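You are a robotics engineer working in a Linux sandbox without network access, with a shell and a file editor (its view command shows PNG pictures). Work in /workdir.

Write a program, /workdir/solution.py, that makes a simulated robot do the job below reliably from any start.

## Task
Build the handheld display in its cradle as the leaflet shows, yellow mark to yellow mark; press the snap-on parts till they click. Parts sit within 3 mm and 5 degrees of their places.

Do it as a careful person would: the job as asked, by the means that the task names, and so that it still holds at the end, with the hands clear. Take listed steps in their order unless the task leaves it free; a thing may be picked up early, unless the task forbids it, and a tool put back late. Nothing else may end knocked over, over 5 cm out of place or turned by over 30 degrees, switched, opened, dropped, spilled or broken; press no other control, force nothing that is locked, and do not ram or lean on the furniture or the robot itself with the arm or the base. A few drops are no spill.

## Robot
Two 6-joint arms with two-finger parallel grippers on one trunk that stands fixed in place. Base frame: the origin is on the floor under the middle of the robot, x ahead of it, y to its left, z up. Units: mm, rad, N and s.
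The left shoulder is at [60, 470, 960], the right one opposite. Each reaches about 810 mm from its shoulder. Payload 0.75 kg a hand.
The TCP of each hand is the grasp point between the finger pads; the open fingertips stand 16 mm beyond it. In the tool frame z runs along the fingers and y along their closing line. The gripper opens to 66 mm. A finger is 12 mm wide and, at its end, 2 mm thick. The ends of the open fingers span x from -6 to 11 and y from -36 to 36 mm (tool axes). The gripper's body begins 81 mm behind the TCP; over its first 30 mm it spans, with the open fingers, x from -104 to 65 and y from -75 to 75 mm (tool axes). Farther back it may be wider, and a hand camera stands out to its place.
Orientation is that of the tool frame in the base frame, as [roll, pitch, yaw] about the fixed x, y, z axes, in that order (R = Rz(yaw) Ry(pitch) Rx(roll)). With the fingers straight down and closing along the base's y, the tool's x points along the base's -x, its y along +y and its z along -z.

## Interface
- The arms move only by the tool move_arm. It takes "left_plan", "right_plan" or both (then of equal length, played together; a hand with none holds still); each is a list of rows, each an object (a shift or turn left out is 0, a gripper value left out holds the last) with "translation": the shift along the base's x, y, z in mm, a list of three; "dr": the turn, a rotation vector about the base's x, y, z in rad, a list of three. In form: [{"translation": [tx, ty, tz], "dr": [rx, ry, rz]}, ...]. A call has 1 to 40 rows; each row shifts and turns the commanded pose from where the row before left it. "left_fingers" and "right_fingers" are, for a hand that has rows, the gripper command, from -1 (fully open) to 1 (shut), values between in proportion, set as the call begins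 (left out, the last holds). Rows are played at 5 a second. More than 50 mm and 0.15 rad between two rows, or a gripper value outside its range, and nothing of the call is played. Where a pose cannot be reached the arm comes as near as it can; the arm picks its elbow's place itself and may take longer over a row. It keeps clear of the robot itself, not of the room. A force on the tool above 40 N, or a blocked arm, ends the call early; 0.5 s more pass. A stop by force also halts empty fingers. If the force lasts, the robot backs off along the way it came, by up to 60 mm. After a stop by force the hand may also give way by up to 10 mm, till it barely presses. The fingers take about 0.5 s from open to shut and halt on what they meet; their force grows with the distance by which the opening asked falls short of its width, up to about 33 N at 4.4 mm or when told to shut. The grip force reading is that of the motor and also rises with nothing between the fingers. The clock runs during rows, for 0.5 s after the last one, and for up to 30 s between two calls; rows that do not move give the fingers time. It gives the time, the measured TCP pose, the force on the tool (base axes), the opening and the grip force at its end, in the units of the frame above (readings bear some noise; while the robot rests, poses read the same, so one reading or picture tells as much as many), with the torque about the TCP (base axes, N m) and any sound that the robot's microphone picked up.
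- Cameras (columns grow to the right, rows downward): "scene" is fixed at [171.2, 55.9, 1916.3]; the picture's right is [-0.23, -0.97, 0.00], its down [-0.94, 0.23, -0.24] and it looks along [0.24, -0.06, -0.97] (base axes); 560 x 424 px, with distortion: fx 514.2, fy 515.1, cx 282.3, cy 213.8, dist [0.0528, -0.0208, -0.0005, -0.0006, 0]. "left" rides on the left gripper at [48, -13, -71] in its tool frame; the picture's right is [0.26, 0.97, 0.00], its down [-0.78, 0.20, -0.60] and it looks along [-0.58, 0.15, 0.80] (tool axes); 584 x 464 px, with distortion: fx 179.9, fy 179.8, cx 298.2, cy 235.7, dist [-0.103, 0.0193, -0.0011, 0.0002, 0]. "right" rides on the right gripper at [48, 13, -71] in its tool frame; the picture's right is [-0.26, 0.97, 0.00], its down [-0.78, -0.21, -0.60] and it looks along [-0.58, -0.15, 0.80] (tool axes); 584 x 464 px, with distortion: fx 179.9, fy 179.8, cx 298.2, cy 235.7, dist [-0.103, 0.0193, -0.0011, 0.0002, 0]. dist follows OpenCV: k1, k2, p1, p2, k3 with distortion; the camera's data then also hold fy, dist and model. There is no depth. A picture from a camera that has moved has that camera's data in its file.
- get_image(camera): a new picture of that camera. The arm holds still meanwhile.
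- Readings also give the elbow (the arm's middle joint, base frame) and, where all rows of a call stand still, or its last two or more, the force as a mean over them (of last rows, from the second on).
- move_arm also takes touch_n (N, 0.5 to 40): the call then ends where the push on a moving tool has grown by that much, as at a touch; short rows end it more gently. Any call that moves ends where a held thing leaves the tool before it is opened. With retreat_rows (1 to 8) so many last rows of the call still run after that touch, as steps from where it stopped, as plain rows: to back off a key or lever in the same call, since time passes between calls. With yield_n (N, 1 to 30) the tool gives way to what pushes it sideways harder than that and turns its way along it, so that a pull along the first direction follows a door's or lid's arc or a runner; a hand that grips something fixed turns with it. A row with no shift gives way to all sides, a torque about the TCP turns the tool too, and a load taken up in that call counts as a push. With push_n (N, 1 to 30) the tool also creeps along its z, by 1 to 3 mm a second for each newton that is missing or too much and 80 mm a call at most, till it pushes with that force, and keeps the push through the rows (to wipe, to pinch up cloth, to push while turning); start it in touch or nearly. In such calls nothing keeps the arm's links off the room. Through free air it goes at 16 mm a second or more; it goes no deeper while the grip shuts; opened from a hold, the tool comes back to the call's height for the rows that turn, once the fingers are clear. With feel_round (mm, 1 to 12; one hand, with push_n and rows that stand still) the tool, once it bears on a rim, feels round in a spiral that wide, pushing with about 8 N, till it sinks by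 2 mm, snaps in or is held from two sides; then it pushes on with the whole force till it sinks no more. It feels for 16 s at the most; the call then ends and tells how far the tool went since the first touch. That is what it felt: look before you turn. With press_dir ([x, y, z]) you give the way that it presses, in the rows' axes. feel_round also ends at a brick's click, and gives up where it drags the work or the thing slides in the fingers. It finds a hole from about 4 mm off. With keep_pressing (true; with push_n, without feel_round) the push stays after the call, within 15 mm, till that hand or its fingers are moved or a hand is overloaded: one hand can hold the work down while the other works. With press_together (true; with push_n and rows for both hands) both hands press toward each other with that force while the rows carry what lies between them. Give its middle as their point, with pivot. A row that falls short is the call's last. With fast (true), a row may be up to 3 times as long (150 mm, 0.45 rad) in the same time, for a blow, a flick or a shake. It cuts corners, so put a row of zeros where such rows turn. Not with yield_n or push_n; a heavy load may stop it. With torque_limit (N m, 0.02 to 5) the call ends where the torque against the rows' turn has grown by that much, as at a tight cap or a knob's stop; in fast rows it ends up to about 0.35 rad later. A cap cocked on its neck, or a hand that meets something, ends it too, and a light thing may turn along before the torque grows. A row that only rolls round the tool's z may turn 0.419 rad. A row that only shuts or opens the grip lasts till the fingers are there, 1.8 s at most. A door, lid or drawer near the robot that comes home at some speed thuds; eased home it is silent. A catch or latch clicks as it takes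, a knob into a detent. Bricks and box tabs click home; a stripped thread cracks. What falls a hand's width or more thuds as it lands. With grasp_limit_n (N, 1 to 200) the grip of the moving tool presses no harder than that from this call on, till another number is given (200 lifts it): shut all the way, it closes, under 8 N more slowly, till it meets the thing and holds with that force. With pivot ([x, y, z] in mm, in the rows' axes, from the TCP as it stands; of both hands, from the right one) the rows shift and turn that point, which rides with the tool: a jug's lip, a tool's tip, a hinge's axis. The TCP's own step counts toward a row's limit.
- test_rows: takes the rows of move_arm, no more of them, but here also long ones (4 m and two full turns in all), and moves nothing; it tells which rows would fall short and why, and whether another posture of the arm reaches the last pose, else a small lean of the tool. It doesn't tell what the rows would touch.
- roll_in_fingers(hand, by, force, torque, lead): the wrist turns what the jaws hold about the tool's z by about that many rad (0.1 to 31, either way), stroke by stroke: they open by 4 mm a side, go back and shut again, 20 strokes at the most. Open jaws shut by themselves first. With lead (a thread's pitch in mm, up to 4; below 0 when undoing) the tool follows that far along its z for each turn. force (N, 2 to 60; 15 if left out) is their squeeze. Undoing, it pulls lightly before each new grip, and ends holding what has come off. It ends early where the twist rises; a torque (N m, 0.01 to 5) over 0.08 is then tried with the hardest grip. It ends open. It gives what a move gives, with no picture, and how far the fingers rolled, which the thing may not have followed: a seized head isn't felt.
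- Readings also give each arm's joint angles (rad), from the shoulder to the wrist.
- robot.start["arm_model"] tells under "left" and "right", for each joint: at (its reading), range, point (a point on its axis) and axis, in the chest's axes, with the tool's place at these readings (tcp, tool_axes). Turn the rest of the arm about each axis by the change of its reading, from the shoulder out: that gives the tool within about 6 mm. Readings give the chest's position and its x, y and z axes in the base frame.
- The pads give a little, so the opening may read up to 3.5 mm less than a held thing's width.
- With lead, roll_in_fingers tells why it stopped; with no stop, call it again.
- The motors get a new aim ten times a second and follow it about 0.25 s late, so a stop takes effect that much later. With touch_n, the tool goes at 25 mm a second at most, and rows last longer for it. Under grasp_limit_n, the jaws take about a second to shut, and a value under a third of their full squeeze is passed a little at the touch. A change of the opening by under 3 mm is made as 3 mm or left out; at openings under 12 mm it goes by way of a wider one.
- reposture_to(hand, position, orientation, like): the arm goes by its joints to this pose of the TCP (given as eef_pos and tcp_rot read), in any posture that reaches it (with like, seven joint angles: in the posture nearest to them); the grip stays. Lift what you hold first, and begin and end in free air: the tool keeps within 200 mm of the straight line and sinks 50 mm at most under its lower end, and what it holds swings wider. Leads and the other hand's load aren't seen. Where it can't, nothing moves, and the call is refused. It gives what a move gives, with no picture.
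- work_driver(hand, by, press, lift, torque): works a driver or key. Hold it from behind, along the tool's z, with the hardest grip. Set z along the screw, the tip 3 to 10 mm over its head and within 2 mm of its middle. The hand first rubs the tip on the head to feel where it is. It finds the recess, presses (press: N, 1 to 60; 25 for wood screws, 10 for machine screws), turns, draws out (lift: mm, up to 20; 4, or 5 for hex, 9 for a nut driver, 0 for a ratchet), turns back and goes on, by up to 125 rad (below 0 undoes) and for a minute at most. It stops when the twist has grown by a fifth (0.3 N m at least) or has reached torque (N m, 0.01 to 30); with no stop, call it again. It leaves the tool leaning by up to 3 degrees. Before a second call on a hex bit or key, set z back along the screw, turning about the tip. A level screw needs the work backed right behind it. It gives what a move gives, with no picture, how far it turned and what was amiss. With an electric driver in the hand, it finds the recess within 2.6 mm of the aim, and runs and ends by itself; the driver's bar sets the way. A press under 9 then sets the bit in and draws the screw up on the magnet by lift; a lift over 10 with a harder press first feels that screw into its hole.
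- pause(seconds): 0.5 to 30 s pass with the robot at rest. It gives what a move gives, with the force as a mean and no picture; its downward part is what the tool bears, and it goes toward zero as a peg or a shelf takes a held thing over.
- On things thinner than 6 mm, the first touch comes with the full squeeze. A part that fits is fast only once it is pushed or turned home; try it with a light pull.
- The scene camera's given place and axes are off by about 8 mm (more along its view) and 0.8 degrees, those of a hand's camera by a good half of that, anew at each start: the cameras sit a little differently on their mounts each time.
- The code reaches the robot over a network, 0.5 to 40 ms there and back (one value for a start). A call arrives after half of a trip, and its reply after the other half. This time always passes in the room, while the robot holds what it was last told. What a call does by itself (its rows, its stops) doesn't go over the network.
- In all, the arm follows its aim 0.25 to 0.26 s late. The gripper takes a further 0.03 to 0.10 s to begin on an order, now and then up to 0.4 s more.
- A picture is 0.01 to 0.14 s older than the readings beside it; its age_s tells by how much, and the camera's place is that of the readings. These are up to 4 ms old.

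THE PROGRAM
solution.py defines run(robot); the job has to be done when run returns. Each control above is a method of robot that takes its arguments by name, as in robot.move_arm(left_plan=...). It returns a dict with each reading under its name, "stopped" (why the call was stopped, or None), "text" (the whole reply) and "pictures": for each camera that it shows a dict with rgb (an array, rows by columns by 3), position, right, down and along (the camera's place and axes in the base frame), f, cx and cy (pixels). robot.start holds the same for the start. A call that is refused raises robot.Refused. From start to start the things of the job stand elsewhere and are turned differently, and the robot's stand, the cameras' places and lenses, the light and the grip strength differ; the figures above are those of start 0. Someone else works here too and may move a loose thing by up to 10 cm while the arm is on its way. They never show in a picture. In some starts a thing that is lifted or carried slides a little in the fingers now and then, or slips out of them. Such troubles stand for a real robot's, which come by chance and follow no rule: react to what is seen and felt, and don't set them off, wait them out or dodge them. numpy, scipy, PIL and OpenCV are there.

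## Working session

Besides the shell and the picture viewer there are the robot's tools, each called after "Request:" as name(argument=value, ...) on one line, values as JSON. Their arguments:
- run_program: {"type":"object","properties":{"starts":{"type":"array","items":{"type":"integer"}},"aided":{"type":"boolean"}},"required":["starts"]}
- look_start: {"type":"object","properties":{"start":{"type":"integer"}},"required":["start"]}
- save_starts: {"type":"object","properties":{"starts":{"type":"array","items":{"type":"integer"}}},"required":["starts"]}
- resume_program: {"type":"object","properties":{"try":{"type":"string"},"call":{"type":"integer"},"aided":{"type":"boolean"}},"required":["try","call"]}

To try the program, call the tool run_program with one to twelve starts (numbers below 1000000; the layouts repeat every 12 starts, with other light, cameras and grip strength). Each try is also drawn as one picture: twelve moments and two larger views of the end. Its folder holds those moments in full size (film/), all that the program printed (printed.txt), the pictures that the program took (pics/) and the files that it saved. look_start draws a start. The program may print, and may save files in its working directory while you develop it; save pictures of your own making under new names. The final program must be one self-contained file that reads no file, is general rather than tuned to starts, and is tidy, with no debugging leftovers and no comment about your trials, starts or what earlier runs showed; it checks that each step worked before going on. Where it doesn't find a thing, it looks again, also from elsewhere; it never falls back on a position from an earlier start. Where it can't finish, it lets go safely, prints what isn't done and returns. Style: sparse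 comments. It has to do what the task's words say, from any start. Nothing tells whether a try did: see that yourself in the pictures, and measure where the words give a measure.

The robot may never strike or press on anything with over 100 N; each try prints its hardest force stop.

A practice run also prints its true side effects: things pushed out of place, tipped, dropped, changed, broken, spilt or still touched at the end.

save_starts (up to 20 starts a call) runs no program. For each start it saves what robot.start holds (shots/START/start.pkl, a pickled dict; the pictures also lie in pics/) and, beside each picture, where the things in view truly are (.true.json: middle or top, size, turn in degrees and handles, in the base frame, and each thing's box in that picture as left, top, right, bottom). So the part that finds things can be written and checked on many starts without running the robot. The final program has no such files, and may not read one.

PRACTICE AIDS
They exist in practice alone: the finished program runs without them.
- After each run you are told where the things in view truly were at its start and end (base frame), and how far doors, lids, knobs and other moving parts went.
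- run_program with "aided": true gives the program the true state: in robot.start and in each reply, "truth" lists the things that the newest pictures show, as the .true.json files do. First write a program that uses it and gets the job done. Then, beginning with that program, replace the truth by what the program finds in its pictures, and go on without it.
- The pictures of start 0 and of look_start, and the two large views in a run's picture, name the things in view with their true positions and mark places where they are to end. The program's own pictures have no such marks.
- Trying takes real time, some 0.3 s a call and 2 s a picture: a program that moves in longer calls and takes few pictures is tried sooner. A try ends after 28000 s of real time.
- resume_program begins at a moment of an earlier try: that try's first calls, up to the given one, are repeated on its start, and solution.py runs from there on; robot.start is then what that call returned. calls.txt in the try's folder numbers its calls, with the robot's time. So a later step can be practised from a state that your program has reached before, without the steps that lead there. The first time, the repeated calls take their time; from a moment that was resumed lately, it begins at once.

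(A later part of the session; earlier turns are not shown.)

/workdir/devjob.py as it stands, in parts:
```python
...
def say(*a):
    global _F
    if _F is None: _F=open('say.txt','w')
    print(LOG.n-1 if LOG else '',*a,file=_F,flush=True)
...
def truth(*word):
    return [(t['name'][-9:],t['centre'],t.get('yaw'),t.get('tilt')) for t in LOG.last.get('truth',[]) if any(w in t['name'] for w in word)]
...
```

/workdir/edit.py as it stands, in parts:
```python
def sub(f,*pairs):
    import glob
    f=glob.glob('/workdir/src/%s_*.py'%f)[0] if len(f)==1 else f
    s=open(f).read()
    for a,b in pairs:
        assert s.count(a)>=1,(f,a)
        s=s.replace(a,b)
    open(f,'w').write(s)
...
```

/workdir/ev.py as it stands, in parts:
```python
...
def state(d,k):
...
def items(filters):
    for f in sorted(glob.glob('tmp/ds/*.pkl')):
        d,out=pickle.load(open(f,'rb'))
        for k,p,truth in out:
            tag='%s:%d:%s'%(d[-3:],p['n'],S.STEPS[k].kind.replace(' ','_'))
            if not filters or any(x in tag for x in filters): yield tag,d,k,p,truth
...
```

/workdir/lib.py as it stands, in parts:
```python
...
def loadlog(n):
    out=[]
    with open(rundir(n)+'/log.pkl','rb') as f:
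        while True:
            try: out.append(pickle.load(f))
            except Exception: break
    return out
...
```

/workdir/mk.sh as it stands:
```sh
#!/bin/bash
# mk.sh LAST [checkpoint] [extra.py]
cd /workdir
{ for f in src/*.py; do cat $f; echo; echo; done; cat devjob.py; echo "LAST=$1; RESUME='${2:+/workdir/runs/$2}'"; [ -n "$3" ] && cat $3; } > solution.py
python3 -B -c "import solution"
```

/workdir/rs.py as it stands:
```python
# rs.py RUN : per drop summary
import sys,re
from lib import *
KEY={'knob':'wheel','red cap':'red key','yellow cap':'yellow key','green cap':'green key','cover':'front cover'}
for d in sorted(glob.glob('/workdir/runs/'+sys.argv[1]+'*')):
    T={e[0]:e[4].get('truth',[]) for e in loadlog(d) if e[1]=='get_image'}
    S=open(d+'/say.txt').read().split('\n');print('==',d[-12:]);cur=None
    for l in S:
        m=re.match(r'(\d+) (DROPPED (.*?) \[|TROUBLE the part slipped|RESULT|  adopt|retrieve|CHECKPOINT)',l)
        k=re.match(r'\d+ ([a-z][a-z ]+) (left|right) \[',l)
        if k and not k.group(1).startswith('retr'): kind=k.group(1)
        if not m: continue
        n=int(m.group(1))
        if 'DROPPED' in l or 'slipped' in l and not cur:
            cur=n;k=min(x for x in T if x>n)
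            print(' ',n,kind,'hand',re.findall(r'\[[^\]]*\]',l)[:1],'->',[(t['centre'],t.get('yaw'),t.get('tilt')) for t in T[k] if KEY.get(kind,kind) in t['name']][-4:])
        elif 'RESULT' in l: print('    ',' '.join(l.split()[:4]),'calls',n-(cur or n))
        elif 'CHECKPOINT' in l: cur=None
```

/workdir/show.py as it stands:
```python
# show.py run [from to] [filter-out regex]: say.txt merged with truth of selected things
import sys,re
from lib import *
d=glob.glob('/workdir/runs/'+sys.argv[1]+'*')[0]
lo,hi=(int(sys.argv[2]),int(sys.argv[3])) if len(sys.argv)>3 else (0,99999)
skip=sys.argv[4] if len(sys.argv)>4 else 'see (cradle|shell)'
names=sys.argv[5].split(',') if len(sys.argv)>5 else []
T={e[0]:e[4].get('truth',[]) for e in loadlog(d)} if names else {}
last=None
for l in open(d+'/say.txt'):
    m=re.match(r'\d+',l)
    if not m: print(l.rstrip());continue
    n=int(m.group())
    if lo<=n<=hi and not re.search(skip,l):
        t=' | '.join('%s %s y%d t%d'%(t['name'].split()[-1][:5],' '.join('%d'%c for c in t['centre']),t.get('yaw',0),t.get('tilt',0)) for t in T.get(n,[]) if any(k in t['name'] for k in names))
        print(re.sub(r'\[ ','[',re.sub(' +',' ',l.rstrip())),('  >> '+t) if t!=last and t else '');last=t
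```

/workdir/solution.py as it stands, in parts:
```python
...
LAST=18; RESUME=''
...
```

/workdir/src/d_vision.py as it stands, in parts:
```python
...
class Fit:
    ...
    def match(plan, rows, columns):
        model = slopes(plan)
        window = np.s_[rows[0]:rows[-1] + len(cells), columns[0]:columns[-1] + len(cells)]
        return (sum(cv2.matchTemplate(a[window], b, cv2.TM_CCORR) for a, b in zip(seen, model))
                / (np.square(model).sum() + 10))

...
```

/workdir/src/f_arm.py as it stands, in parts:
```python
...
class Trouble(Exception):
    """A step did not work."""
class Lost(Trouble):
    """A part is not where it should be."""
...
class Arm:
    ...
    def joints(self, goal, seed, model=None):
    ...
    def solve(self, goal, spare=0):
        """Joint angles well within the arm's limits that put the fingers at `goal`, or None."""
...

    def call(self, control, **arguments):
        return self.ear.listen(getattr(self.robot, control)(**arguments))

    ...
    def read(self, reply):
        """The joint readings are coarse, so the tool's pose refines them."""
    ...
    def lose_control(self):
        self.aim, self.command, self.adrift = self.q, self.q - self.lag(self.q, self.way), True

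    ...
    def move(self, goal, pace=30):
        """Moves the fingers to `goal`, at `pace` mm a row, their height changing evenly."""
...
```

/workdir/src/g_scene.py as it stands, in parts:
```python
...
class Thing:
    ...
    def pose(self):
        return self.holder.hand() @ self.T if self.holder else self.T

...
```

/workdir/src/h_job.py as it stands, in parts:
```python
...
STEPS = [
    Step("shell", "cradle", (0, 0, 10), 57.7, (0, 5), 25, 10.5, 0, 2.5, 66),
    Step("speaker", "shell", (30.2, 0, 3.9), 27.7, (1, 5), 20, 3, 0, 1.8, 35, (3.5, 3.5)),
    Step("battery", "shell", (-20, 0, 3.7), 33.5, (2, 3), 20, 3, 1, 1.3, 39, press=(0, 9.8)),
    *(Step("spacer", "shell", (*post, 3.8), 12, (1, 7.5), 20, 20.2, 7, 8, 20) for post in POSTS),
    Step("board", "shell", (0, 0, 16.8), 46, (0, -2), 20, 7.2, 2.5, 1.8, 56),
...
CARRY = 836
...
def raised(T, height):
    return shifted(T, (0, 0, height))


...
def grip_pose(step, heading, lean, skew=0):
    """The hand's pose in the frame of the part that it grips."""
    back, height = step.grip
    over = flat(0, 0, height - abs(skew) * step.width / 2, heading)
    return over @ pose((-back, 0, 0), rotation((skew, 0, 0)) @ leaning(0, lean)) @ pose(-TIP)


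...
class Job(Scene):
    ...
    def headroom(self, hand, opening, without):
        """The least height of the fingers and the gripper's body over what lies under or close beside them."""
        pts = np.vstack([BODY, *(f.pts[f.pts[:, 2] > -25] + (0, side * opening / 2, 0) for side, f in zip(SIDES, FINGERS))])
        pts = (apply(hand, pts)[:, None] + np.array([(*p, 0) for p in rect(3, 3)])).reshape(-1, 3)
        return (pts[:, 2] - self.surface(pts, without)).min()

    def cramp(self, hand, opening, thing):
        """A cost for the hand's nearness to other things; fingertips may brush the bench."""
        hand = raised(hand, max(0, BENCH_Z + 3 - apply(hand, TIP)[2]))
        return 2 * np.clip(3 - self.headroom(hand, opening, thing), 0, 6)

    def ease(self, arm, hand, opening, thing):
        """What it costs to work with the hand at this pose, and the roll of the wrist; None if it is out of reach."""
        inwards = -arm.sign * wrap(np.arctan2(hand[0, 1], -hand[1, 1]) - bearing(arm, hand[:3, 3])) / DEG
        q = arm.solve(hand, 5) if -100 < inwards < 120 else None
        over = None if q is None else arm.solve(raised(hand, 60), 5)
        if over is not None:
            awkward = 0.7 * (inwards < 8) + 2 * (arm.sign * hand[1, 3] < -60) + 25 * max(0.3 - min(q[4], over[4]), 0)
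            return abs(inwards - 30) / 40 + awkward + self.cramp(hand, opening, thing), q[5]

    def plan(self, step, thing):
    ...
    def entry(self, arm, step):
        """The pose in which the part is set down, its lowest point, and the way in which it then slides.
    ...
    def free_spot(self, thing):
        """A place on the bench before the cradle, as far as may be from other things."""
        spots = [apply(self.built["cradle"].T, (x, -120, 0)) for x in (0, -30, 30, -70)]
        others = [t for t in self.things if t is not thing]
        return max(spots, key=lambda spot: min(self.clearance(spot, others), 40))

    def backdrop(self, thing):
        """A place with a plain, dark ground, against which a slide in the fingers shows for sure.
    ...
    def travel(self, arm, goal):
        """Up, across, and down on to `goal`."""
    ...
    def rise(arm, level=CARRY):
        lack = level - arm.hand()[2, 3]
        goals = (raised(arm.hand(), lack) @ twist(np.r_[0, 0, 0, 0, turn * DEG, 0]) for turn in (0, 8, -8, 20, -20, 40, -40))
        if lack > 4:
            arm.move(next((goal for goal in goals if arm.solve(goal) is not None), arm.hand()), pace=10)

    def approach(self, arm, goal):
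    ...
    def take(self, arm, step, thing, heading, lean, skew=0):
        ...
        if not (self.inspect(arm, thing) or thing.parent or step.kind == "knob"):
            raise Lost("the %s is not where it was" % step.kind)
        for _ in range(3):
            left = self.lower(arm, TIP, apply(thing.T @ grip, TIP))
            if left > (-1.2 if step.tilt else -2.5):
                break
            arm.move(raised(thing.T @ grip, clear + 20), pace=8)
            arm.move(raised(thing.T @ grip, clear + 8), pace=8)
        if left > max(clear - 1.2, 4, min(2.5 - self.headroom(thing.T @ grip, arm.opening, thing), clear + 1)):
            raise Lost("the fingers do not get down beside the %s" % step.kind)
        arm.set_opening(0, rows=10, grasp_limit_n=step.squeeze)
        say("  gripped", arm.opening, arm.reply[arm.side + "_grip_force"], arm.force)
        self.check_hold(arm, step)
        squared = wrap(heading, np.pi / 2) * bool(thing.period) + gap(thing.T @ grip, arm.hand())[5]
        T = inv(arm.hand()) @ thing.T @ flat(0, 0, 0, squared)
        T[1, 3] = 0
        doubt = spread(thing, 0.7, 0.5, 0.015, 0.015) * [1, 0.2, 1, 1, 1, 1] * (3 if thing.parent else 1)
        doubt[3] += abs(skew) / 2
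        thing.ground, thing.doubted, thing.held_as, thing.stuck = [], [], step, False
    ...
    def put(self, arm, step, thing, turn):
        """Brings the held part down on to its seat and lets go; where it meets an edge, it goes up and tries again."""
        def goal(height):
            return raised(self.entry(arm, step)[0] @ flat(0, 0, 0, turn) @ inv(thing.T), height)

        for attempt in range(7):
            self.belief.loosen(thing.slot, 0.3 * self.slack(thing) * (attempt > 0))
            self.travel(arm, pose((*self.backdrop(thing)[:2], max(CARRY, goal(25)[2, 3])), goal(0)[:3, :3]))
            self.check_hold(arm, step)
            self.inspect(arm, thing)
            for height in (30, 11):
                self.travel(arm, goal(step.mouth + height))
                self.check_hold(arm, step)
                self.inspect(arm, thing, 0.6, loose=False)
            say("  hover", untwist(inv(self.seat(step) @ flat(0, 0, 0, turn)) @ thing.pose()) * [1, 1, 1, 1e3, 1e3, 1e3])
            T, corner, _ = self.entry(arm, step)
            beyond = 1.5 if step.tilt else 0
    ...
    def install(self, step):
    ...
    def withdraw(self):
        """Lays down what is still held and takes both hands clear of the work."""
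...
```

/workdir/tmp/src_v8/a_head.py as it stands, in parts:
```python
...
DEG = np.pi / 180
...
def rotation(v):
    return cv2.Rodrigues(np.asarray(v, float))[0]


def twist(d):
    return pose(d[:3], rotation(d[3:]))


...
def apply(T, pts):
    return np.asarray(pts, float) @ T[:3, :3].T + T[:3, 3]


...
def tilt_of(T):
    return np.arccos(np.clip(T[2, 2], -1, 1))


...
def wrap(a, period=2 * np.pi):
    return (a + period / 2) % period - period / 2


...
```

```bash
cd /workdir && cat ev.py | head -60; cat ds.py | head -50; cat edit.py
```

```text
# ev.py [filter...] : offline recognise on the search pictures
import sys,time,os,importlib
from lib import *
import solution as S
from multiprocessing import Pool
S.say=lambda *a:None;S.Scene.measure=S._measure
class Fk:
    def get_image(s,camera): return {'pictures':{camera:s.cur},'text':''}
def state(d,k):
    S.LOG=None;J=S.restore(d+'/cp_%d.pkl'%k)
    for t in J.things: t.__dict__.setdefault('strayed',False);t.__dict__.setdefault('doubted',[])
    J.__dict__.setdefault('spare_place',None)
    if not any(t.kind in S.HOLDERS for t in J.things):
        J0=S.restore(d+'/cp_0.pkl');n=len(J0.things);J0.place_holders()
        for t in J0.things[n:]: J.add(t.kind,t.T)
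    step=S.STEPS[k];thing=next((t for t in J.things if t.kind==step.kind and not t.parent),None) or J.add(step.kind,S.flat(0,0,0))
    J.reset(thing,S.flat(0,0,0),np.zeros(6));return J,step,thing
def look(J,p):
    arm=J.arms[p['hand']=='right'];arm.robot=Fk();arm.robot.cur=p;arm.read(p['read']);return arm,arm.look()
def cls(t,kind):
    a=t.get('tilt',0);return kind if a<50 or kind=='spacer' and a>130 or kind in('light guide','diffuser') else ('tipped ' if a<130 else 'flipped ')+kind
def label(J,thing,kind,T,truth,base):
    c=S.apply(T,(0,0,S.SHAPES[kind].face/2))
    for t in truth:
        if np.hypot(*(c[:2]-t['centre'][:2]))<12 and not any(np.hypot(*(o.T[:2,3]-t['centre'][:2]))<7 for o in J.things if o is not thing and o.kind==base):
            return ('T' if cls(t,base)==kind else 'c')+('%+d'%round(S.apply(T,(S.SHAPES[kind].low+S.SHAPES[kind].high)/2)[2]-t['centre'][2]))
    return 'x'
def items(filters):
    for f in sorted(glob.glob('tmp/ds/*.pkl')):
        d,out=pickle.load(open(f,'rb'))
        for k,p,truth in out:
            tag='%s:%d:%s'%(d[-3:],p['n'],S.STEPS[k].kind.replace(' ','_'))
            if not filters or any(x in tag for x in filters): yield tag,d,k,p,truth
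def one(a):
    tag,d,k,p,truth=a;J,step,thing=state(d,k);arm,v=look(J,p);t=time.time()
    found=J.recognise(arm,v,step,thing);seen=[];txt=[]
    for s in found:
        l=label(J,thing,s.kind,s.T,truth,step.kind);key=l[0] if l!='x' else None
        if key in seen and key or len(txt)>3: continue
        seen.append(key);txt.append('%s %.2f%s'%(l,s.mark,'' if l[0]=='T' else ' %s%s'%(s.kind[:3],'' if l!='x' else s.T[:3,3].round().astype(int).tolist())))
    tt=[t for t in truth if not any(np.hypot(*(o.T[:2,3]-t['centre'][:2]))<7 for o in J.things if o is not thing and o.kind==step.kind)]
    return '%s %.0fs %s | %s'%(tag,time.time()-t,'t%d'%tt[0].get('tilt',0) if tt else 'unseen',' '.join(txt))
if __name__=='__main__':
    with Pool(2) as P:
        for r in P.imap(one,items(sys.argv[1:])): print(r,flush=True)
# builds tmp/ds/*.pkl : pictures taken while searching, with readings and truth
from lib import *
import re,os,sys
KEY={'knob':'wheel','red cap':'red key','yellow cap':'yellow key','green cap':'green key','cover':'front cover','shell':'back shell','screen':'black screen'}
KINDS=['shell','speaker','battery']+['spacer']*4+['board','frame','light guide','diffuser','screen','bezel','cover','red cap','yellow cap','green cap','knob']
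os.makedirs('tmp/ds',exist_ok=True)
for d in sorted(sum([glob.glob('runs/'+a+'*') for a in sys.argv[1:]],[])):
    L=loadlog(d);P={p['n']:p for p in pics(d)};E={e[0]:e for e in L};k=0;out=[];count={}
    for l in open(d+'/say.txt'):
        m=re.match(r'(\d+) CHECKPOINT (\d+)',l)
        if m: k=int(m.group(2))
        m=re.match(r'(\d+)   sight',l)
        if m:
            n=int(m.group(1));count[k]=count.get(k,0)+1
            if count[k]<=7 and n in P:
                out.append((k,P[n],[t for t in E[n][4].get('truth',[]) if KEY.get(KINDS[k],KINDS[k]) in t['name'] and 'yaw' in t]))
    st=dict(L[0][4])
    if out: pickle.dump((d,out),open('tmp/ds/%s.pkl'%d[5:],'wb'))
    print(d,count)
def sub(f,*pairs):
    import glob
    f=glob.glob('/workdir/src/%s_*.py'%f)[0] if len(f)==1 else f
    s=open(f).read()
    for a,b in pairs:
        assert s.count(a)>=1,(f,a)
        s=s.replace(a,b)
    open(f,'w').write(s)
def cut(f,a,b,new):
    import glob
    f=glob.glob('/workdir/src/%s_*.py'%f)[0] if len(f)==1 else f
    s=open(f).read();i=s.index(a);j=s.index(b,i) if b else len(s)
    open(f,'w').write(s[:i]+new+s[j:])
```

```bash
cd /workdir && cat > t72.py <<'E'
from ev import *
np.set_printoptions(precision=2,suppress=True)
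J,step,thing=state('runs/044_start177',14)
arm=J.arms[0]
print(arm.range)
for k in (14,17):
  step=S.STEPS[k]
  for h in (0,15,30,45):
    hand=J.entry(arm,step)[0]@S.grip_pose(step,h*S.DEG,30*S.DEG)
    b=S.pose((*J.free_spot(thing)[:2],836),hand[:3,:3])
    wrist=S.apply(b,(0,0,-200))-arm.points[1]
    waist=-arm.sign*np.arctan2(wrist[1],wrist[0]);roll=S.wrap(waist+arm.sign*np.arctan2(-b[1,0],-b[0,0]))
    print(k,h,arm.solve(hand),arm.solve(b),arm.joints(b,(waist,.5,1.1,0,1.4,roll),arm.hand))
E
python3 t72.py
```

```text
[[-3.05  3.05]
 [-1.82  1.22]
 [ 0.03  3.11]
 [-3.05  3.05]
 [-1.83  2.2 ]
 [-3.05  3.05]]
14 0 None [0.87 0.69 1.38 0.49 0.73 2.2 ] [0.87 0.69 1.38 0.49 0.73 2.2 ]
14 15 [0.76 1.13 0.61 0.31 0.98 2.55] [0.92 0.65 1.46 0.34 0.59 2.58] [0.92 0.65 1.46 0.34 0.59 2.58]
14 30 [0.8  1.06 0.76 0.15 0.84 2.9 ] None [0.97 0.63 1.49 0.06 0.51 3.09]
14 45 [ 0.85  1.05  0.78 -0.06  0.81 -2.97] [ 1.02  0.64  1.48 -0.25  0.54 -2.65] [ 1.02  0.64  1.48 -0.25  0.54 -2.65]
17 0 None [0.87 0.69 1.38 0.49 0.73 2.2 ] [0.87 0.69 1.38 0.49 0.73 2.2 ]
17 15 None [0.92 0.65 1.46 0.34 0.59 2.58] [0.92 0.65 1.46 0.34 0.59 2.58]
17 30 [0.85 1.12 0.63 0.11 0.9  2.98] None [0.97 0.63 1.49 0.06 0.51 3.09]
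17 45 [ 0.9   1.11  0.64 -0.09  0.88 -2.91] [ 1.02  0.64  1.48 -0.25  0.54 -2.65] [ 1.02  0.64  1.48 -0.25  0.54 -2.65]
```

```bash
cd /workdir && cat > t73.py <<'E'
from lib import *
import re,collections
R=collections.defaultdict(list)
for d in sorted(glob.glob('runs/041*')):
    L={e[0]:e for e in loadlog(d)}
    kind=None
    for l in open(d+'/say.txt'):
        m=re.match(r'(\d+) (\w+(?: \w+)?) (left|right) \[(.*)\]',l)
        if m: kind,side=m.group(2),m.group(3);pl=m.group(4)
        m=re.match(r'(\d+)   (gripped|hover)',l)
        if m and kind:
            R[kind,side,m.group(2)].append(round(L[int(m.group(1))][4][side+'_joint angles'][6],1))
for k,v in R.items(): print(k,min(v),max(v),len(v))
E
python3 t73.py
```

```text
Traceback (most recent call last):
  File "/workdir/t73.py", line 12, in <module>
    R[kind,side,m.group(2)].append(round(L[int(m.group(1))][4][side+'_joint angles'][6],1))
                                         ~~~~~~~~~~~~~~~~~~~~~^^^^^^^^^^^^^^^^^^^^^^
KeyError: 'right_joint angles'
```

```bash
cd /workdir && sed -i "s/        if m and kind:/        if m and kind and side+'_joint angles' in L[int(m.group(1))][4]:/" t73.py && python3 t73.py
```

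```text
('shell', 'right', 'gripped') 0.7 2.9 13
('speaker', 'right', 'gripped') 0.8 1.8 12
('battery', 'right', 'gripped') 0.4 1.1 13
('spacer', 'right', 'gripped') 1.8 2.5 48
('board', 'left', 'gripped') 0.8 1.1 12
('frame', 'left', 'gripped') 0.9 1.6 13
('light guide', 'left', 'gripped') 0.9 1.2 13
('diffuser', 'left', 'gripped') -0.6 1.3 13
('screen', 'left', 'gripped') 1.1 1.6 12
('bezel', 'left', 'gripped') 1.2 1.6 12
('cover', 'right', 'gripped') 1.2 1.6 12
('red cap', 'right', 'gripped') 2.3 2.9 12
('yellow cap', 'right', 'gripped') -2.6 2.4 13
('green cap', 'right', 'gripped') 2.0 2.3 11
('knob', 'right', 'gripped') 1.9 2.4 11
('red cap', 'left', 'gripped') 2.8 2.8 1
```

```bash
cd /workdir && cp -r src tmp/src_v9 && python3 - <<'E'
from edit import *
sub('f',('''    def call(self, control, **arguments):''','''    def near(self, goal):
        """`goal`, or else a pose at the same place that is within reach; failing that, the present one."""
        goals = (goal @ pose((0, 0, 0), rotation(axis * angle * DEG))
                 for angle in (0, 8, -8, 20, -20, 40, -40) for axis in np.eye(3)[1:])
        return next((T for T in goals if self.solve(T) is not None), self.hand())

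    def call(self, control, **arguments):'''))
sub('h',('''        goals = (raised(arm.hand(), lack) @ twist(np.r_[0, 0, 0, 0, turn * DEG, 0]) for turn in (0, 8, -8, 20, -20, 40, -40))
        if lack > 4:
            arm.move(next((goal for goal in goals if arm.solve(goal) is not None), arm.hand()), pace=10)
''','''        if lack > 4:
            arm.move(arm.near(raised(arm.hand(), lack)), pace=10)
'''),
('''            self.travel(arm, pose((*self.backdrop(thing)[:2], max(CARRY, goal(25)[2, 3])), goal(0)[:3, :3]))
''','''            self.travel(arm, arm.near(pose((*self.backdrop(thing)[:2], max(CARRY, goal(25)[2, 3])), goal(0)[:3, :3])))
'''),
('''            return abs(inwards - 30) / 40 + awkward + self.cramp(hand, opening, thing), q[5]
''','''            awkward += 10 * max(abs(q[5]) - 2.8, 0)
            return abs(inwards - 30) / 40 + awkward + self.cramp(hand, opening, thing), q[5]
'''),
('''        if left > max(clear - 1.2, 4, min(2.5 - self.headroom(thing.T @ grip, arm.opening, thing), clear + 1)):
            raise Lost("the fingers do not get down beside the %s" % step.kind)
''','''        foreseen = 2.5 - self.headroom(thing.T @ grip, arm.opening, thing)
        if left > max(clear - 1.2, 4, min(foreseen, clear + 1 + step.room / 2 * tilt_of(thing.T))):
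            raise Trouble("the fingers do not get down beside the %s" % step.kind)
'''))
E
cat > exp22.py <<'E'
def main(job,first):
    for a in job.arms:
        if a.side+'_joint angles' in LOG.start: a.read(LOG.start)
        a.lose_control()
    step=STEPS[first]
    for k in range(first,LAST):
        try:
            job.install(STEPS[k]);say('RESULT ok',k,truth(STEPS[k].kind))
        except Trouble as e: say('RESULT FAIL',e);break
    say('ALL DONE');job.withdraw()
E
./mk.sh 8 044_start179/cp_7.pkl exp22.py; sed -n 575,585p runs/044_start179/calls.txt | cut -c1-150
```

```text
575 976.2 s move_arm
576 977.4 s move_arm
577 978.8 s move_arm
578 981.1 s move_arm
579 983.8 s move_arm
580 985.7 s move_arm
581 987.0 s move_arm
582 987.8 s reposture_to
583 989.7 s move_arm
584 991.0 s move_arm
585 991.1 s get_image
```

Request:
resume_program(try="044_start179", call=584, aided=true)

```text
start 179: the program ran to its end; ended at 1105 s after 56 calls; force stops 0; side effects: none; picture: runs/045_start179/film.png
truly, at the start (base frame, mm): back shell middle [355.0, -150.0, 752.0], turned -124.0 degrees; round speaker middle [424.0, -415.0, 745.0], turned -124.0 degrees; white spacer middle [608.0, -353.0, 752.0], turned -89.0 degrees; white spacer middle [609.0, -405.0, 752.0], turned -89.0 degrees; circuit board middle [470.0, 326.0, 771.0], turned -86.0 degrees; light guide middle [554.0, 370.0, 758.0], turned -91.0 degrees; diffuser middle [557.0, 278.0, 757.0], turned -88.0 degrees; black screen middle [560.0, 186.0, 758.0], turned -85.0 degrees; battery middle [324.0, -403.0, 745.0], turned -81.0 degrees; backlight frame middle [475.0, 181.0, 763.0], turned -88.0 degrees; steel bezel middle [642.0, 281.0, 756.0], turned -88.0 degrees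; front cover middle [500.0, -218.0, 751.0], turned -81.0 degrees; red key cap middle [656.0, -248.0, 752.0], turned -89.0 degrees; yellow key cap middle [657.0, -300.0, 752.0], turned -89.0 degrees; green key cap middle [658.0, -352.0, 752.0], turned -89.0 degrees; black wheel cap middle [659.0, -404.0, 754.0], turned -89.0 degrees
truly, at the end (base frame, mm): back shell middle [500.0, -10.0, 762.0], turned -90.0 degrees; circuit board middle [500.0, -10.0, 781.0], turned -90.0 degrees; light guide middle [554.0, 370.0, 758.0], turned -91.0 degrees; diffuser middle [557.0, 278.0, 757.0], turned -88.0 degrees; black screen middle [560.0, 186.0, 758.0], turned -85.0 degrees; backlight frame middle [475.0, 181.0, 763.0], turned -88.0 degrees; steel bezel middle [642.0, 281.0, 756.0], turned -88.0 degrees; front cover middle [500.0, -218.0, 751.0], turned -81.0 degrees; panel holder middle [557.0, 278.0, 748.0], turned -88.0 degrees; peg holder middle [632.0, -327.0, 745.0], turned -88.0 degrees; tare key middle [409.0, -852.0, 791.0], slid to -0.0 (shut 0.0, open 2.0); bench scale middle [335.0, -910.0, 778.0], turned 90.0 degrees
truly, parts that move: tare key slides from 0 (shut) to 2 (open) mm: -0 at the start, -0 to -0 on the way, -0 at the end
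```

```bash
cd /workdir && python3 show.py 045_start179 0 9999 'see (cradle|shell)|shade' "board" | cut -c1-200 | head -70
```

```text
558 board left [30. 0. 0. 0.] 
563 see board NO 0.14 n621 s0 [3.9 6.3 0. 0. -0.3 -7.8]   >> board 497 302 768 y-89 t21
563 TROUBLE the board is not where it was 
569 see panel holder OK 0.41 n373 s6 [5.3 -2.2 -0.2 -2.1 -1.9 -7.1] 
569 sight [(0.63, [490.0, 302.0, 754.0], 'board'), (0.63, [490.0, 302.0, 754.0], 'board'), (0.63, [490.0, 302.0, 754.0], 'board')] 
573 see panel holder OK 0.41 n398 s3 [1. -0.4 -0.3 0.1 -2.3 -4.4] 
573 sight [(0.63, [490.0, 302.0, 754.0], 'board'), (0.62, [490.0, 302.0, 754.0], 'board'), (0.62, [490.0, 302.0, 754.0], 'board')] 
573 adopt board 0.63 [490. 301.7 754.2] -89 21 
574 see board OK 0.66 n636 s2 [0.7 1. 3.4 7.7 -5.1 -3.9] 
574 board left [30. 0. 0. 0.] 
579 see board OK 0.71 n603 s15 [-0.5 -1.5 -3.4 -1.7 3.5 3.3] 
582 see board OK 0.68 n620 s4 [0.1 -0.4 -1.4 -1.1 -2.1 1. ] 
582 nudge [0.8 -0.2 13.9] F [-9.5 0.7 2.8] 
583 nudge [1. 0.1 11.4] F [-7.3 1.2 2.5] 
584 nudge [-0.5 0.4 6.9] F [4.2 0.9 0.4] 
585 nudge [0. -0. 5.5] F [0.6 -1. 2.6] 
586 nudge [-0.2 0.1 4.5] F [-3.1 2. 4.6] 
587 nudge [0. 0.1 4.3] F [-0.3 2.6 8.2] 
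588 gripped 44.8 18.5 [-3.8 0.4 4.5]   >> board 497 301 768 y-88 t20
593 see board OK 0.65 n609 s2 [0.7 -0.1 -0.7 10.9 -3.2 3.4]   >> board 380 -17 834 y-90 t0
596 see board OK 0.71 n595 s1 [0. -0. -0.4 3.8 0.8 0.5]   >> board 501 -12 820 y-90 t0
598 see board OK 0.71 n563 s0 [0. -0. -0.2 1.9 0.6 0.1]   >> board 501 -11 801 y-90 t0
598 hover [0.4 0.3 20.7 6.9 -4.4 -0.6] 
598 nudge [0.4 -0.4 18.2] F [2.7 -2. 1.9] 
599 nudge [-0.4 0.1 15.4] F [-3.1 2.7 1. ]   >> board 500 -11 799 y-90 t0
600 nudge [0.7 -0.3 14.2] F [4.1 -2.4 2.1]   >> board 501 -11 798 y-90 t0
601 nudge [-0.6 -0.1 10.7] F [-4.6 4. 1.6]   >> board 500 -11 794 y-90 t0
602 nudge [-1.1 0.2 6.5] F [-2.7 2.6 1.2]   >> board 499 -11 790 y-90 t0
603 nudge [-0.8 0.3 5.5] F [-2.8 2.4 1.6]   >> board 500 -11 789 y-90 t0
604 nudge [-0.4 0.1 4.7] F [-0.5 1.1 3.1]   >> board 500 -11 788 y-90 t0
605 nudge [0.4 -0.5 4. ] F [3.1 -1.8 3.1]   >> board 501 -11 787 y-90 t0
606 nudge [-0.5 0.2 -0.7] F [-6.2 5.5 1.8]   >> board 500 -10 783 y-90 t0
606 down [-0.2 -0.5 1.8 2.9 -0.9 1.7] 
611 see board OK 0.76 n505 s0 [-0.1 -0.5 -0.2 -0.2 -0.8 1.3]   >> board 500 -10 781 y-90 t0
611 left True [-0.1 -0.4 -0.1 -0. -0.2 1.2] 
611 RESULT ok 7 [('uit board', [500.0, -10.0, 781.0], -90.0, 0)] 
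611 ALL DONE 
```

```bash
cd /workdir && sed -n 905,914p runs/044_start177/calls.txt | cut -c1-150; ./mk.sh 15 044_start177/cp_14.pkl exp22.py
```

```text
905 1361.1 s move_arm
906 1362.7 s move_arm
907 1364.4 s move_arm
908 1366.1 s move_arm
909 1367.3 s move_arm
910 1368.0 s reposture_to
911 1370.8 s move_arm
912 1372.2 s move_arm
913 1372.2 s get_image
914 1380.1 s move_arm
```

Request:
resume_program(try="044_start177", call=912, aided=true)

```text
start 177: the program ran to its end; ended at 1493 s after 74 calls; force stops 0; side effects: none; picture: runs/046_start177/film.png
truly, at the start (base frame, mm): back shell middle [425.0, -260.0, 752.0], turned -81.0 degrees; round speaker middle [477.0, -400.0, 745.0], turned -72.0 degrees; circuit board middle [390.0, 362.0, 771.0], turned -74.0 degrees; light guide middle [463.0, 423.0, 758.0], turned -79.0 degrees; diffuser middle [485.0, 334.0, 757.0], turned -76.0 degrees; black screen middle [506.0, 244.0, 758.0], turned -73.0 degrees; battery middle [399.0, -431.0, 745.0], turned -84.0 degrees; backlight frame middle [425.0, 221.0, 763.0], turned -76.0 degrees; steel bezel middle [567.0, 354.0, 756.0], turned -76.0 degrees; front cover middle [525.0, -249.0, 751.0], turned -80.0 degrees; black wheel cap middle [666.0, -339.0, 754.0], turned -105.0 degrees; tare key middle [409.0, -852.0, 791.0], slid to -0.0 (shut 0.0, open 2.0); bench scale middle [335.0, -910.0, 778.0], turned 90.0 degrees; panel holder middle [485.0, 334.0, 748.0], turned -76.0 degrees; scale power key middle [409.0, -968.0, 791.0], slid to -0.0 (shut 0.0, open 2.0); finished display module middle [650.0, -897.0, 969.0], turned -99.0 degrees
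truly, at the end (base frame, mm): back shell middle [500.0, -11.0, 762.0], turned -90.0 degrees; round speaker middle [501.0, -40.0, 759.0], turned -39.0 degrees; circuit board middle [501.0, -10.0, 781.0], turned -90.0 degrees; light guide middle [500.0, 10.0, 776.0], turned -91.0 degrees; black screen middle [500.0, 9.0, 779.0], turned -91.0 degrees; battery middle [500.0, 9.0, 759.0], turned -90.0 degrees; backlight frame middle [500.0, 10.0, 775.0], turned -91.0 degrees; front cover middle [500.0, -11.0, 775.0], turned -89.0 degrees; panel holder middle [485.0, 334.0, 748.0], turned -76.0 degrees; tare key middle [409.0, -852.0, 791.0], slid to -0.0 (shut 0.0, open 2.0); bench scale middle [335.0, -910.0, 778.0], turned 90.0 degrees; peg holder middle [660.0, -256.0, 745.0], turned -105.0 degrees
truly, parts that move: tare key slides from 0 (shut) to 2 (open) mm: -0 at the start, -0 to -0 on the way, -0 at the end; scale power key slides from 0 (shut) to 2 (open) mm: -0 at the start, -0 to -0 on the way, -0 at the end
```

```bash
cd /workdir && python3 show.py 046_start177 0 9999 'see (cradle|shell|cover|board|frame)|shade|nudge' "red key" | cut -c1-200 | head -70; python3 rs.py 044 | cut -c1-220
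```

```text
887 red cap right [36. 0. 45. 150.] 
892 see red cap NO 0.13 n34 s0 [2.3 -3.7 0. 0. 0. 0.1]   >> cap 395 -3 746 y-73 t0
892 TROUBLE the red cap is not where it was 
894 see peg holder OK 0.60 n120 s3 [-1. -3. 0.1 0.6 1.2 -10.8] 
894 sight [] 
899 sight [(0.7, [401.0, -5.0, 740.0], 'red cap'), (0.7, [400.0, -4.0, 740.0], 'red cap'), (0.67, [400.0, -4.0, 740.0], 'red cap')] 
903 sight [(0.71, [400.0, -4.0, 740.0], 'red cap'), (0.7, [400.0, -4.0, 740.0], 'red cap'), (0.7, [400.0, -5.0, 740.0], 'red cap')] 
903 adopt red cap 0.71 [400.3 -4.4 740. ] 0 0 
904 see red cap OK 0.86 n28 s2 [0.6 0.9 2.7 -2.5 -2. -0. ] 
904 red cap right [30. 0. 75. 150.] 
909 see red cap OK 0.88 n31 s2 [-1.3 0.2 -0.5 -0.9 0.4 0.1] 
912 see red cap OK 0.86 n23 s1 [-0.1 -0.4 0.9 -1.3 0.3 0.2] 
921 gripped 11.8 18.2 [-5.4 -6. 4.6]   >> cap 396 -3 746 y-73 t0
925 see red cap NO 0.83 n14 s23 [0.1 0.2 -1.3 -5.7 -29.2 0.2]   >> cap 383 -4 821 y-88 t0
929 see red cap OK 0.85 n14 s1 [-0.2 0.2 -0.1 -1.9 -2.7 0. ]   >> cap 517 -38 828 y-88 t0
931 see red cap OK 0.89 n14 s0 [-0.1 0.1 -0.2 -0.6 -2. 0. ]   >> cap 516 -38 809 y-88 t1
931 hover [-0.5 0.3 16. -2. -0.1 1.7] 
939 down [-0.3 0.3 0.9 -1. -0. 3. ]   >> cap 516 -38 794 y-88 t1
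944 see red cap OK 0.58 n20 s1 [-0. -0.8 0.2 0.4 -0. -0.1]   >> cap 516 -37 794 y-88 t0
944 left True [-0. -0.6 0.1 0.2 -0. -0. ] 
952 touch [-1.6 2.2 1.1]   >> cap 518 -37 794 y-89 t3
953 TEXT ['heard: snap']   >> cap 517 -37 793 y-89 t2
953 press 4 [-0.2 -0.8 -1.3] F [5.8 4.7 13.1] 
958 see red cap OK 0.56 n20 s0 [-0.2 -0.1 0.1 0.1 -0.1 0.1]   >> cap 517 -37 793 y-89 t0
958 left True [-0.1 -0. 0. 0. -0. 0. ] 
958 RESULT ok 14 [] 
958 ALL DONE 
== 044_start176
  178 battery hand ['[ 343.5 -306.1  845.5]'] -> [([342.0, -296.0, 745.0], -64.0, 0)]
     244 RESULT ok 2 calls 66
  817 cover hand ['[ 483.4 -235.   820.2]'] -> [([489.0, -227.0, 751.0], -111.0, 0)]
     893 RESULT ok 13 calls 76
  1089 knob hand ['[ 666.  -391.2  847.8]'] -> []
     1358 RESULT ok 17 calls 269
== 044_start177
  502 light guide hand ['[466.8 428.8 842. ]'] -> [([464.0, 423.0, 758.0], -80.0, 0)]
     583 RESULT ok 9 calls 81
  815 cover hand ['[383.3 -13.  843.4]'] -> [([381.0, -7.0, 751.0], -89.0, 0)]
     887 RESULT ok 13 calls 72
  907 red cap hand ['[395.5 -10.7 846.5]'] -> [([395.0, -3.0, 746.0], -73.0, 0)]
     1167 RESULT FAIL 14 calls 260
== 044_start178
  75 shell hand ['[ 380.9 -109.5  844.5]'] -> [([384.0, -101.0, 752.0], -73.0, 0)]
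     125 RESULT ok 0 calls 50
  869 red cap hand ['[ 667.  -238.3  844.1]'] -> [([648.0, -226.0, 752.0], 99.0, 95)]
     1039 RESULT ok 14 calls 170
  1127 green cap hand ['[ 520.4 -133.6  844.7]'] -> []
     1318 RESULT ok 16 calls 191
== 044_start179
  408 spacer hand ['[401.7 -25.7 843.6]'] -> [([409.0, -16.0, 746.0], -59.0, 0), ([516.0, 50.0, 760.0], -75.0, 0), ([486.0, 50.0, 760.0], -22.0, 0)]
     512 RESULT ok 5 calls 104
  579 board hand ['[471.  308.8 845.1]'] -> [([497.0, 302.0, 768.0], -89.0, 21)]
     748 RESULT FAIL 7 calls 169
== 044_start180
  361 spacer hand ['[ 629.2 -354.6  845.5]'] -> [([485.0, -71.0, 760.0], -63.0, 0), ([485.0, 50.0, 760.0], -58.0, 0), ([556.0, -323.0, 746.0], -103.0, 90), ([514.0, 49.0, 760.0], -54.0, 0)]
     461 RESULT ok 6 calls 100
  481 board hand ['[403.3 245.6 844.4]'] -> [([394.0, 245.0, 773.0], -94.0, 1)]
     528 RESULT ok 7 calls 47
  551 frame hand ['[343.4 185.9 844. ]'] -> [([324.0, 158.0, 757.0], -131.0, 22)]
     622 RESULT ok 8 calls 71
== 044_start181
  355 spacer hand ['[381.4  -6.5 838.2]'] -> [([514.0, 50.0, 760.0], -86.0, 0), ([369.0, 16.0, 746.0], 123.0, 180), ([485.0, -71.0, 760.0], -53.0, 0), ([485.0, 50.0, 760.0], -50.0, 0)]
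     413 RESULT ok 6 calls 58
  475 frame hand ['[501.6  41.6 822.3]'] -> [([500.0, 10.0, 776.0], -90.0, 0)]
     510 RESULT ok 8 calls 35
  734 bezel hand ['[454.5   6.1 835.9]'] -> [([435.0, -14.0, 755.0], -118.0, 28)]
     950 RESULT ok 12 calls 216
== 044_start182
  235 spacer hand ['[398.    5.  839.5]'] -> [([611.0, -257.0, 752.0], -88.0, 0), ([613.0, -309.0, 752.0], -88.0, 0), ([615.0, -361.0, 752.0], -88.0, 0), ([402.0, 13.0, 746.0], -41.0, 0)]
     291 RESULT ok 3 calls 56
  457 board hand ['[485.4  -4.6 833. ]'] -> [([486.0, -15.0, 788.0], -90.0, 0)]
     522 RESULT ok 7 calls 65
  542 frame hand ['[429.2 237.1 832.9]'] -> [([440.0, 206.0, 763.0], -70.0, 0)]
     615 RESULT ok 8 calls 73
== 044_start183
  411 board hand ['[380.3  -9.9 837.1]'] -> [([380.0, -17.0, 754.0], -90.0, 0)]
     459 RESULT ok 7 calls 48
  1002 green cap hand ['[ 559.9 -180.1  845.2]'] -> []
     1122 RESULT ok 16 calls 120
  1145 knob hand ['[381.5  -9.9 838.5]'] -> []
     1620 RESULT FAIL 17 calls 475
== 044_start184
  120 speaker hand ['[ 506.2 -360.5  843.4]'] -> [([515.0, -355.0, 745.0], -91.0, 0)]
     193 RESULT ok 1 calls 73
  571 light guide hand ['[377.4  -8.2 835.2]'] -> [([382.0, -18.0, 741.0], -92.0, 0)]
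     752 RESULT ok 9 calls 181
  850 screen hand ['[493.6  24.8 830.2]'] -> [([498.0, 10.0, 781.0], -94.0, 4)]
     909 RESULT ok 11 calls 59
== 044_start185
  513 light guide hand ['[494.8  17.4 811.2]'] -> [([499.0, 9.0, 779.0], -92.0, 9)]
     583 RESULT ok 9 calls 70
  819 cover hand ['[399.  -32.3 844.8]'] -> [([403.0, -27.0, 751.0], -90.0, 0)]
     893 RESULT ok 13 calls 74
  915 red cap hand ['[466.8 -50.8 847. ]'] -> [([473.0, -46.0, 792.0], -63.0, 0)]
     1197 RESULT FAIL 14 calls 282
== 044_start186
  312 spacer hand ['[489.2 -75.6 840.8]'] -> [([486.0, 50.0, 760.0], -62.0, 0), ([515.0, 51.0, 760.0], -75.0, 0), ([521.0, -42.0, 762.0], -26.0, 78), ([623.0, -384.0, 752.0], -87.0, 0)]
     460 RESULT ok 5 calls 148
  766 screen hand ['[505.3  18.9 810.5]'] -> [([501.0, 9.0, 779.0], -89.0, 0)]
     810 RESULT ok 11 calls 44
  1146 knob hand ['[ 661.7 -349.2  849.3]'] -> []
     2172 RESULT ok 17 calls 1026
== 044_start187
  388 spacer hand ['[ 528.3 -198.4  844.6]'] -> [([486.0, -69.0, 760.0], -88.0, 0), ([484.0, 51.0, 760.0], -49.0, 0), ([515.0, 51.0, 760.0], -62.0, 0), ([531.0, -168.0, 746.0], 22.0, 90)]
     817 RESULT ok 6 calls 429
  838 board hand ['[371.5 -15.1 836. ]'] -> [([383.0, -15.0, 754.0], -94.0, 0)]
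     886 RESULT ok 7 calls 48
  1351 yellow cap hand ['[ 553.9 -167.2  845. ]'] -> [([559.0, -160.0, 746.0], 121.0, 95)]
     1479 RESULT ok 15 calls 128
```

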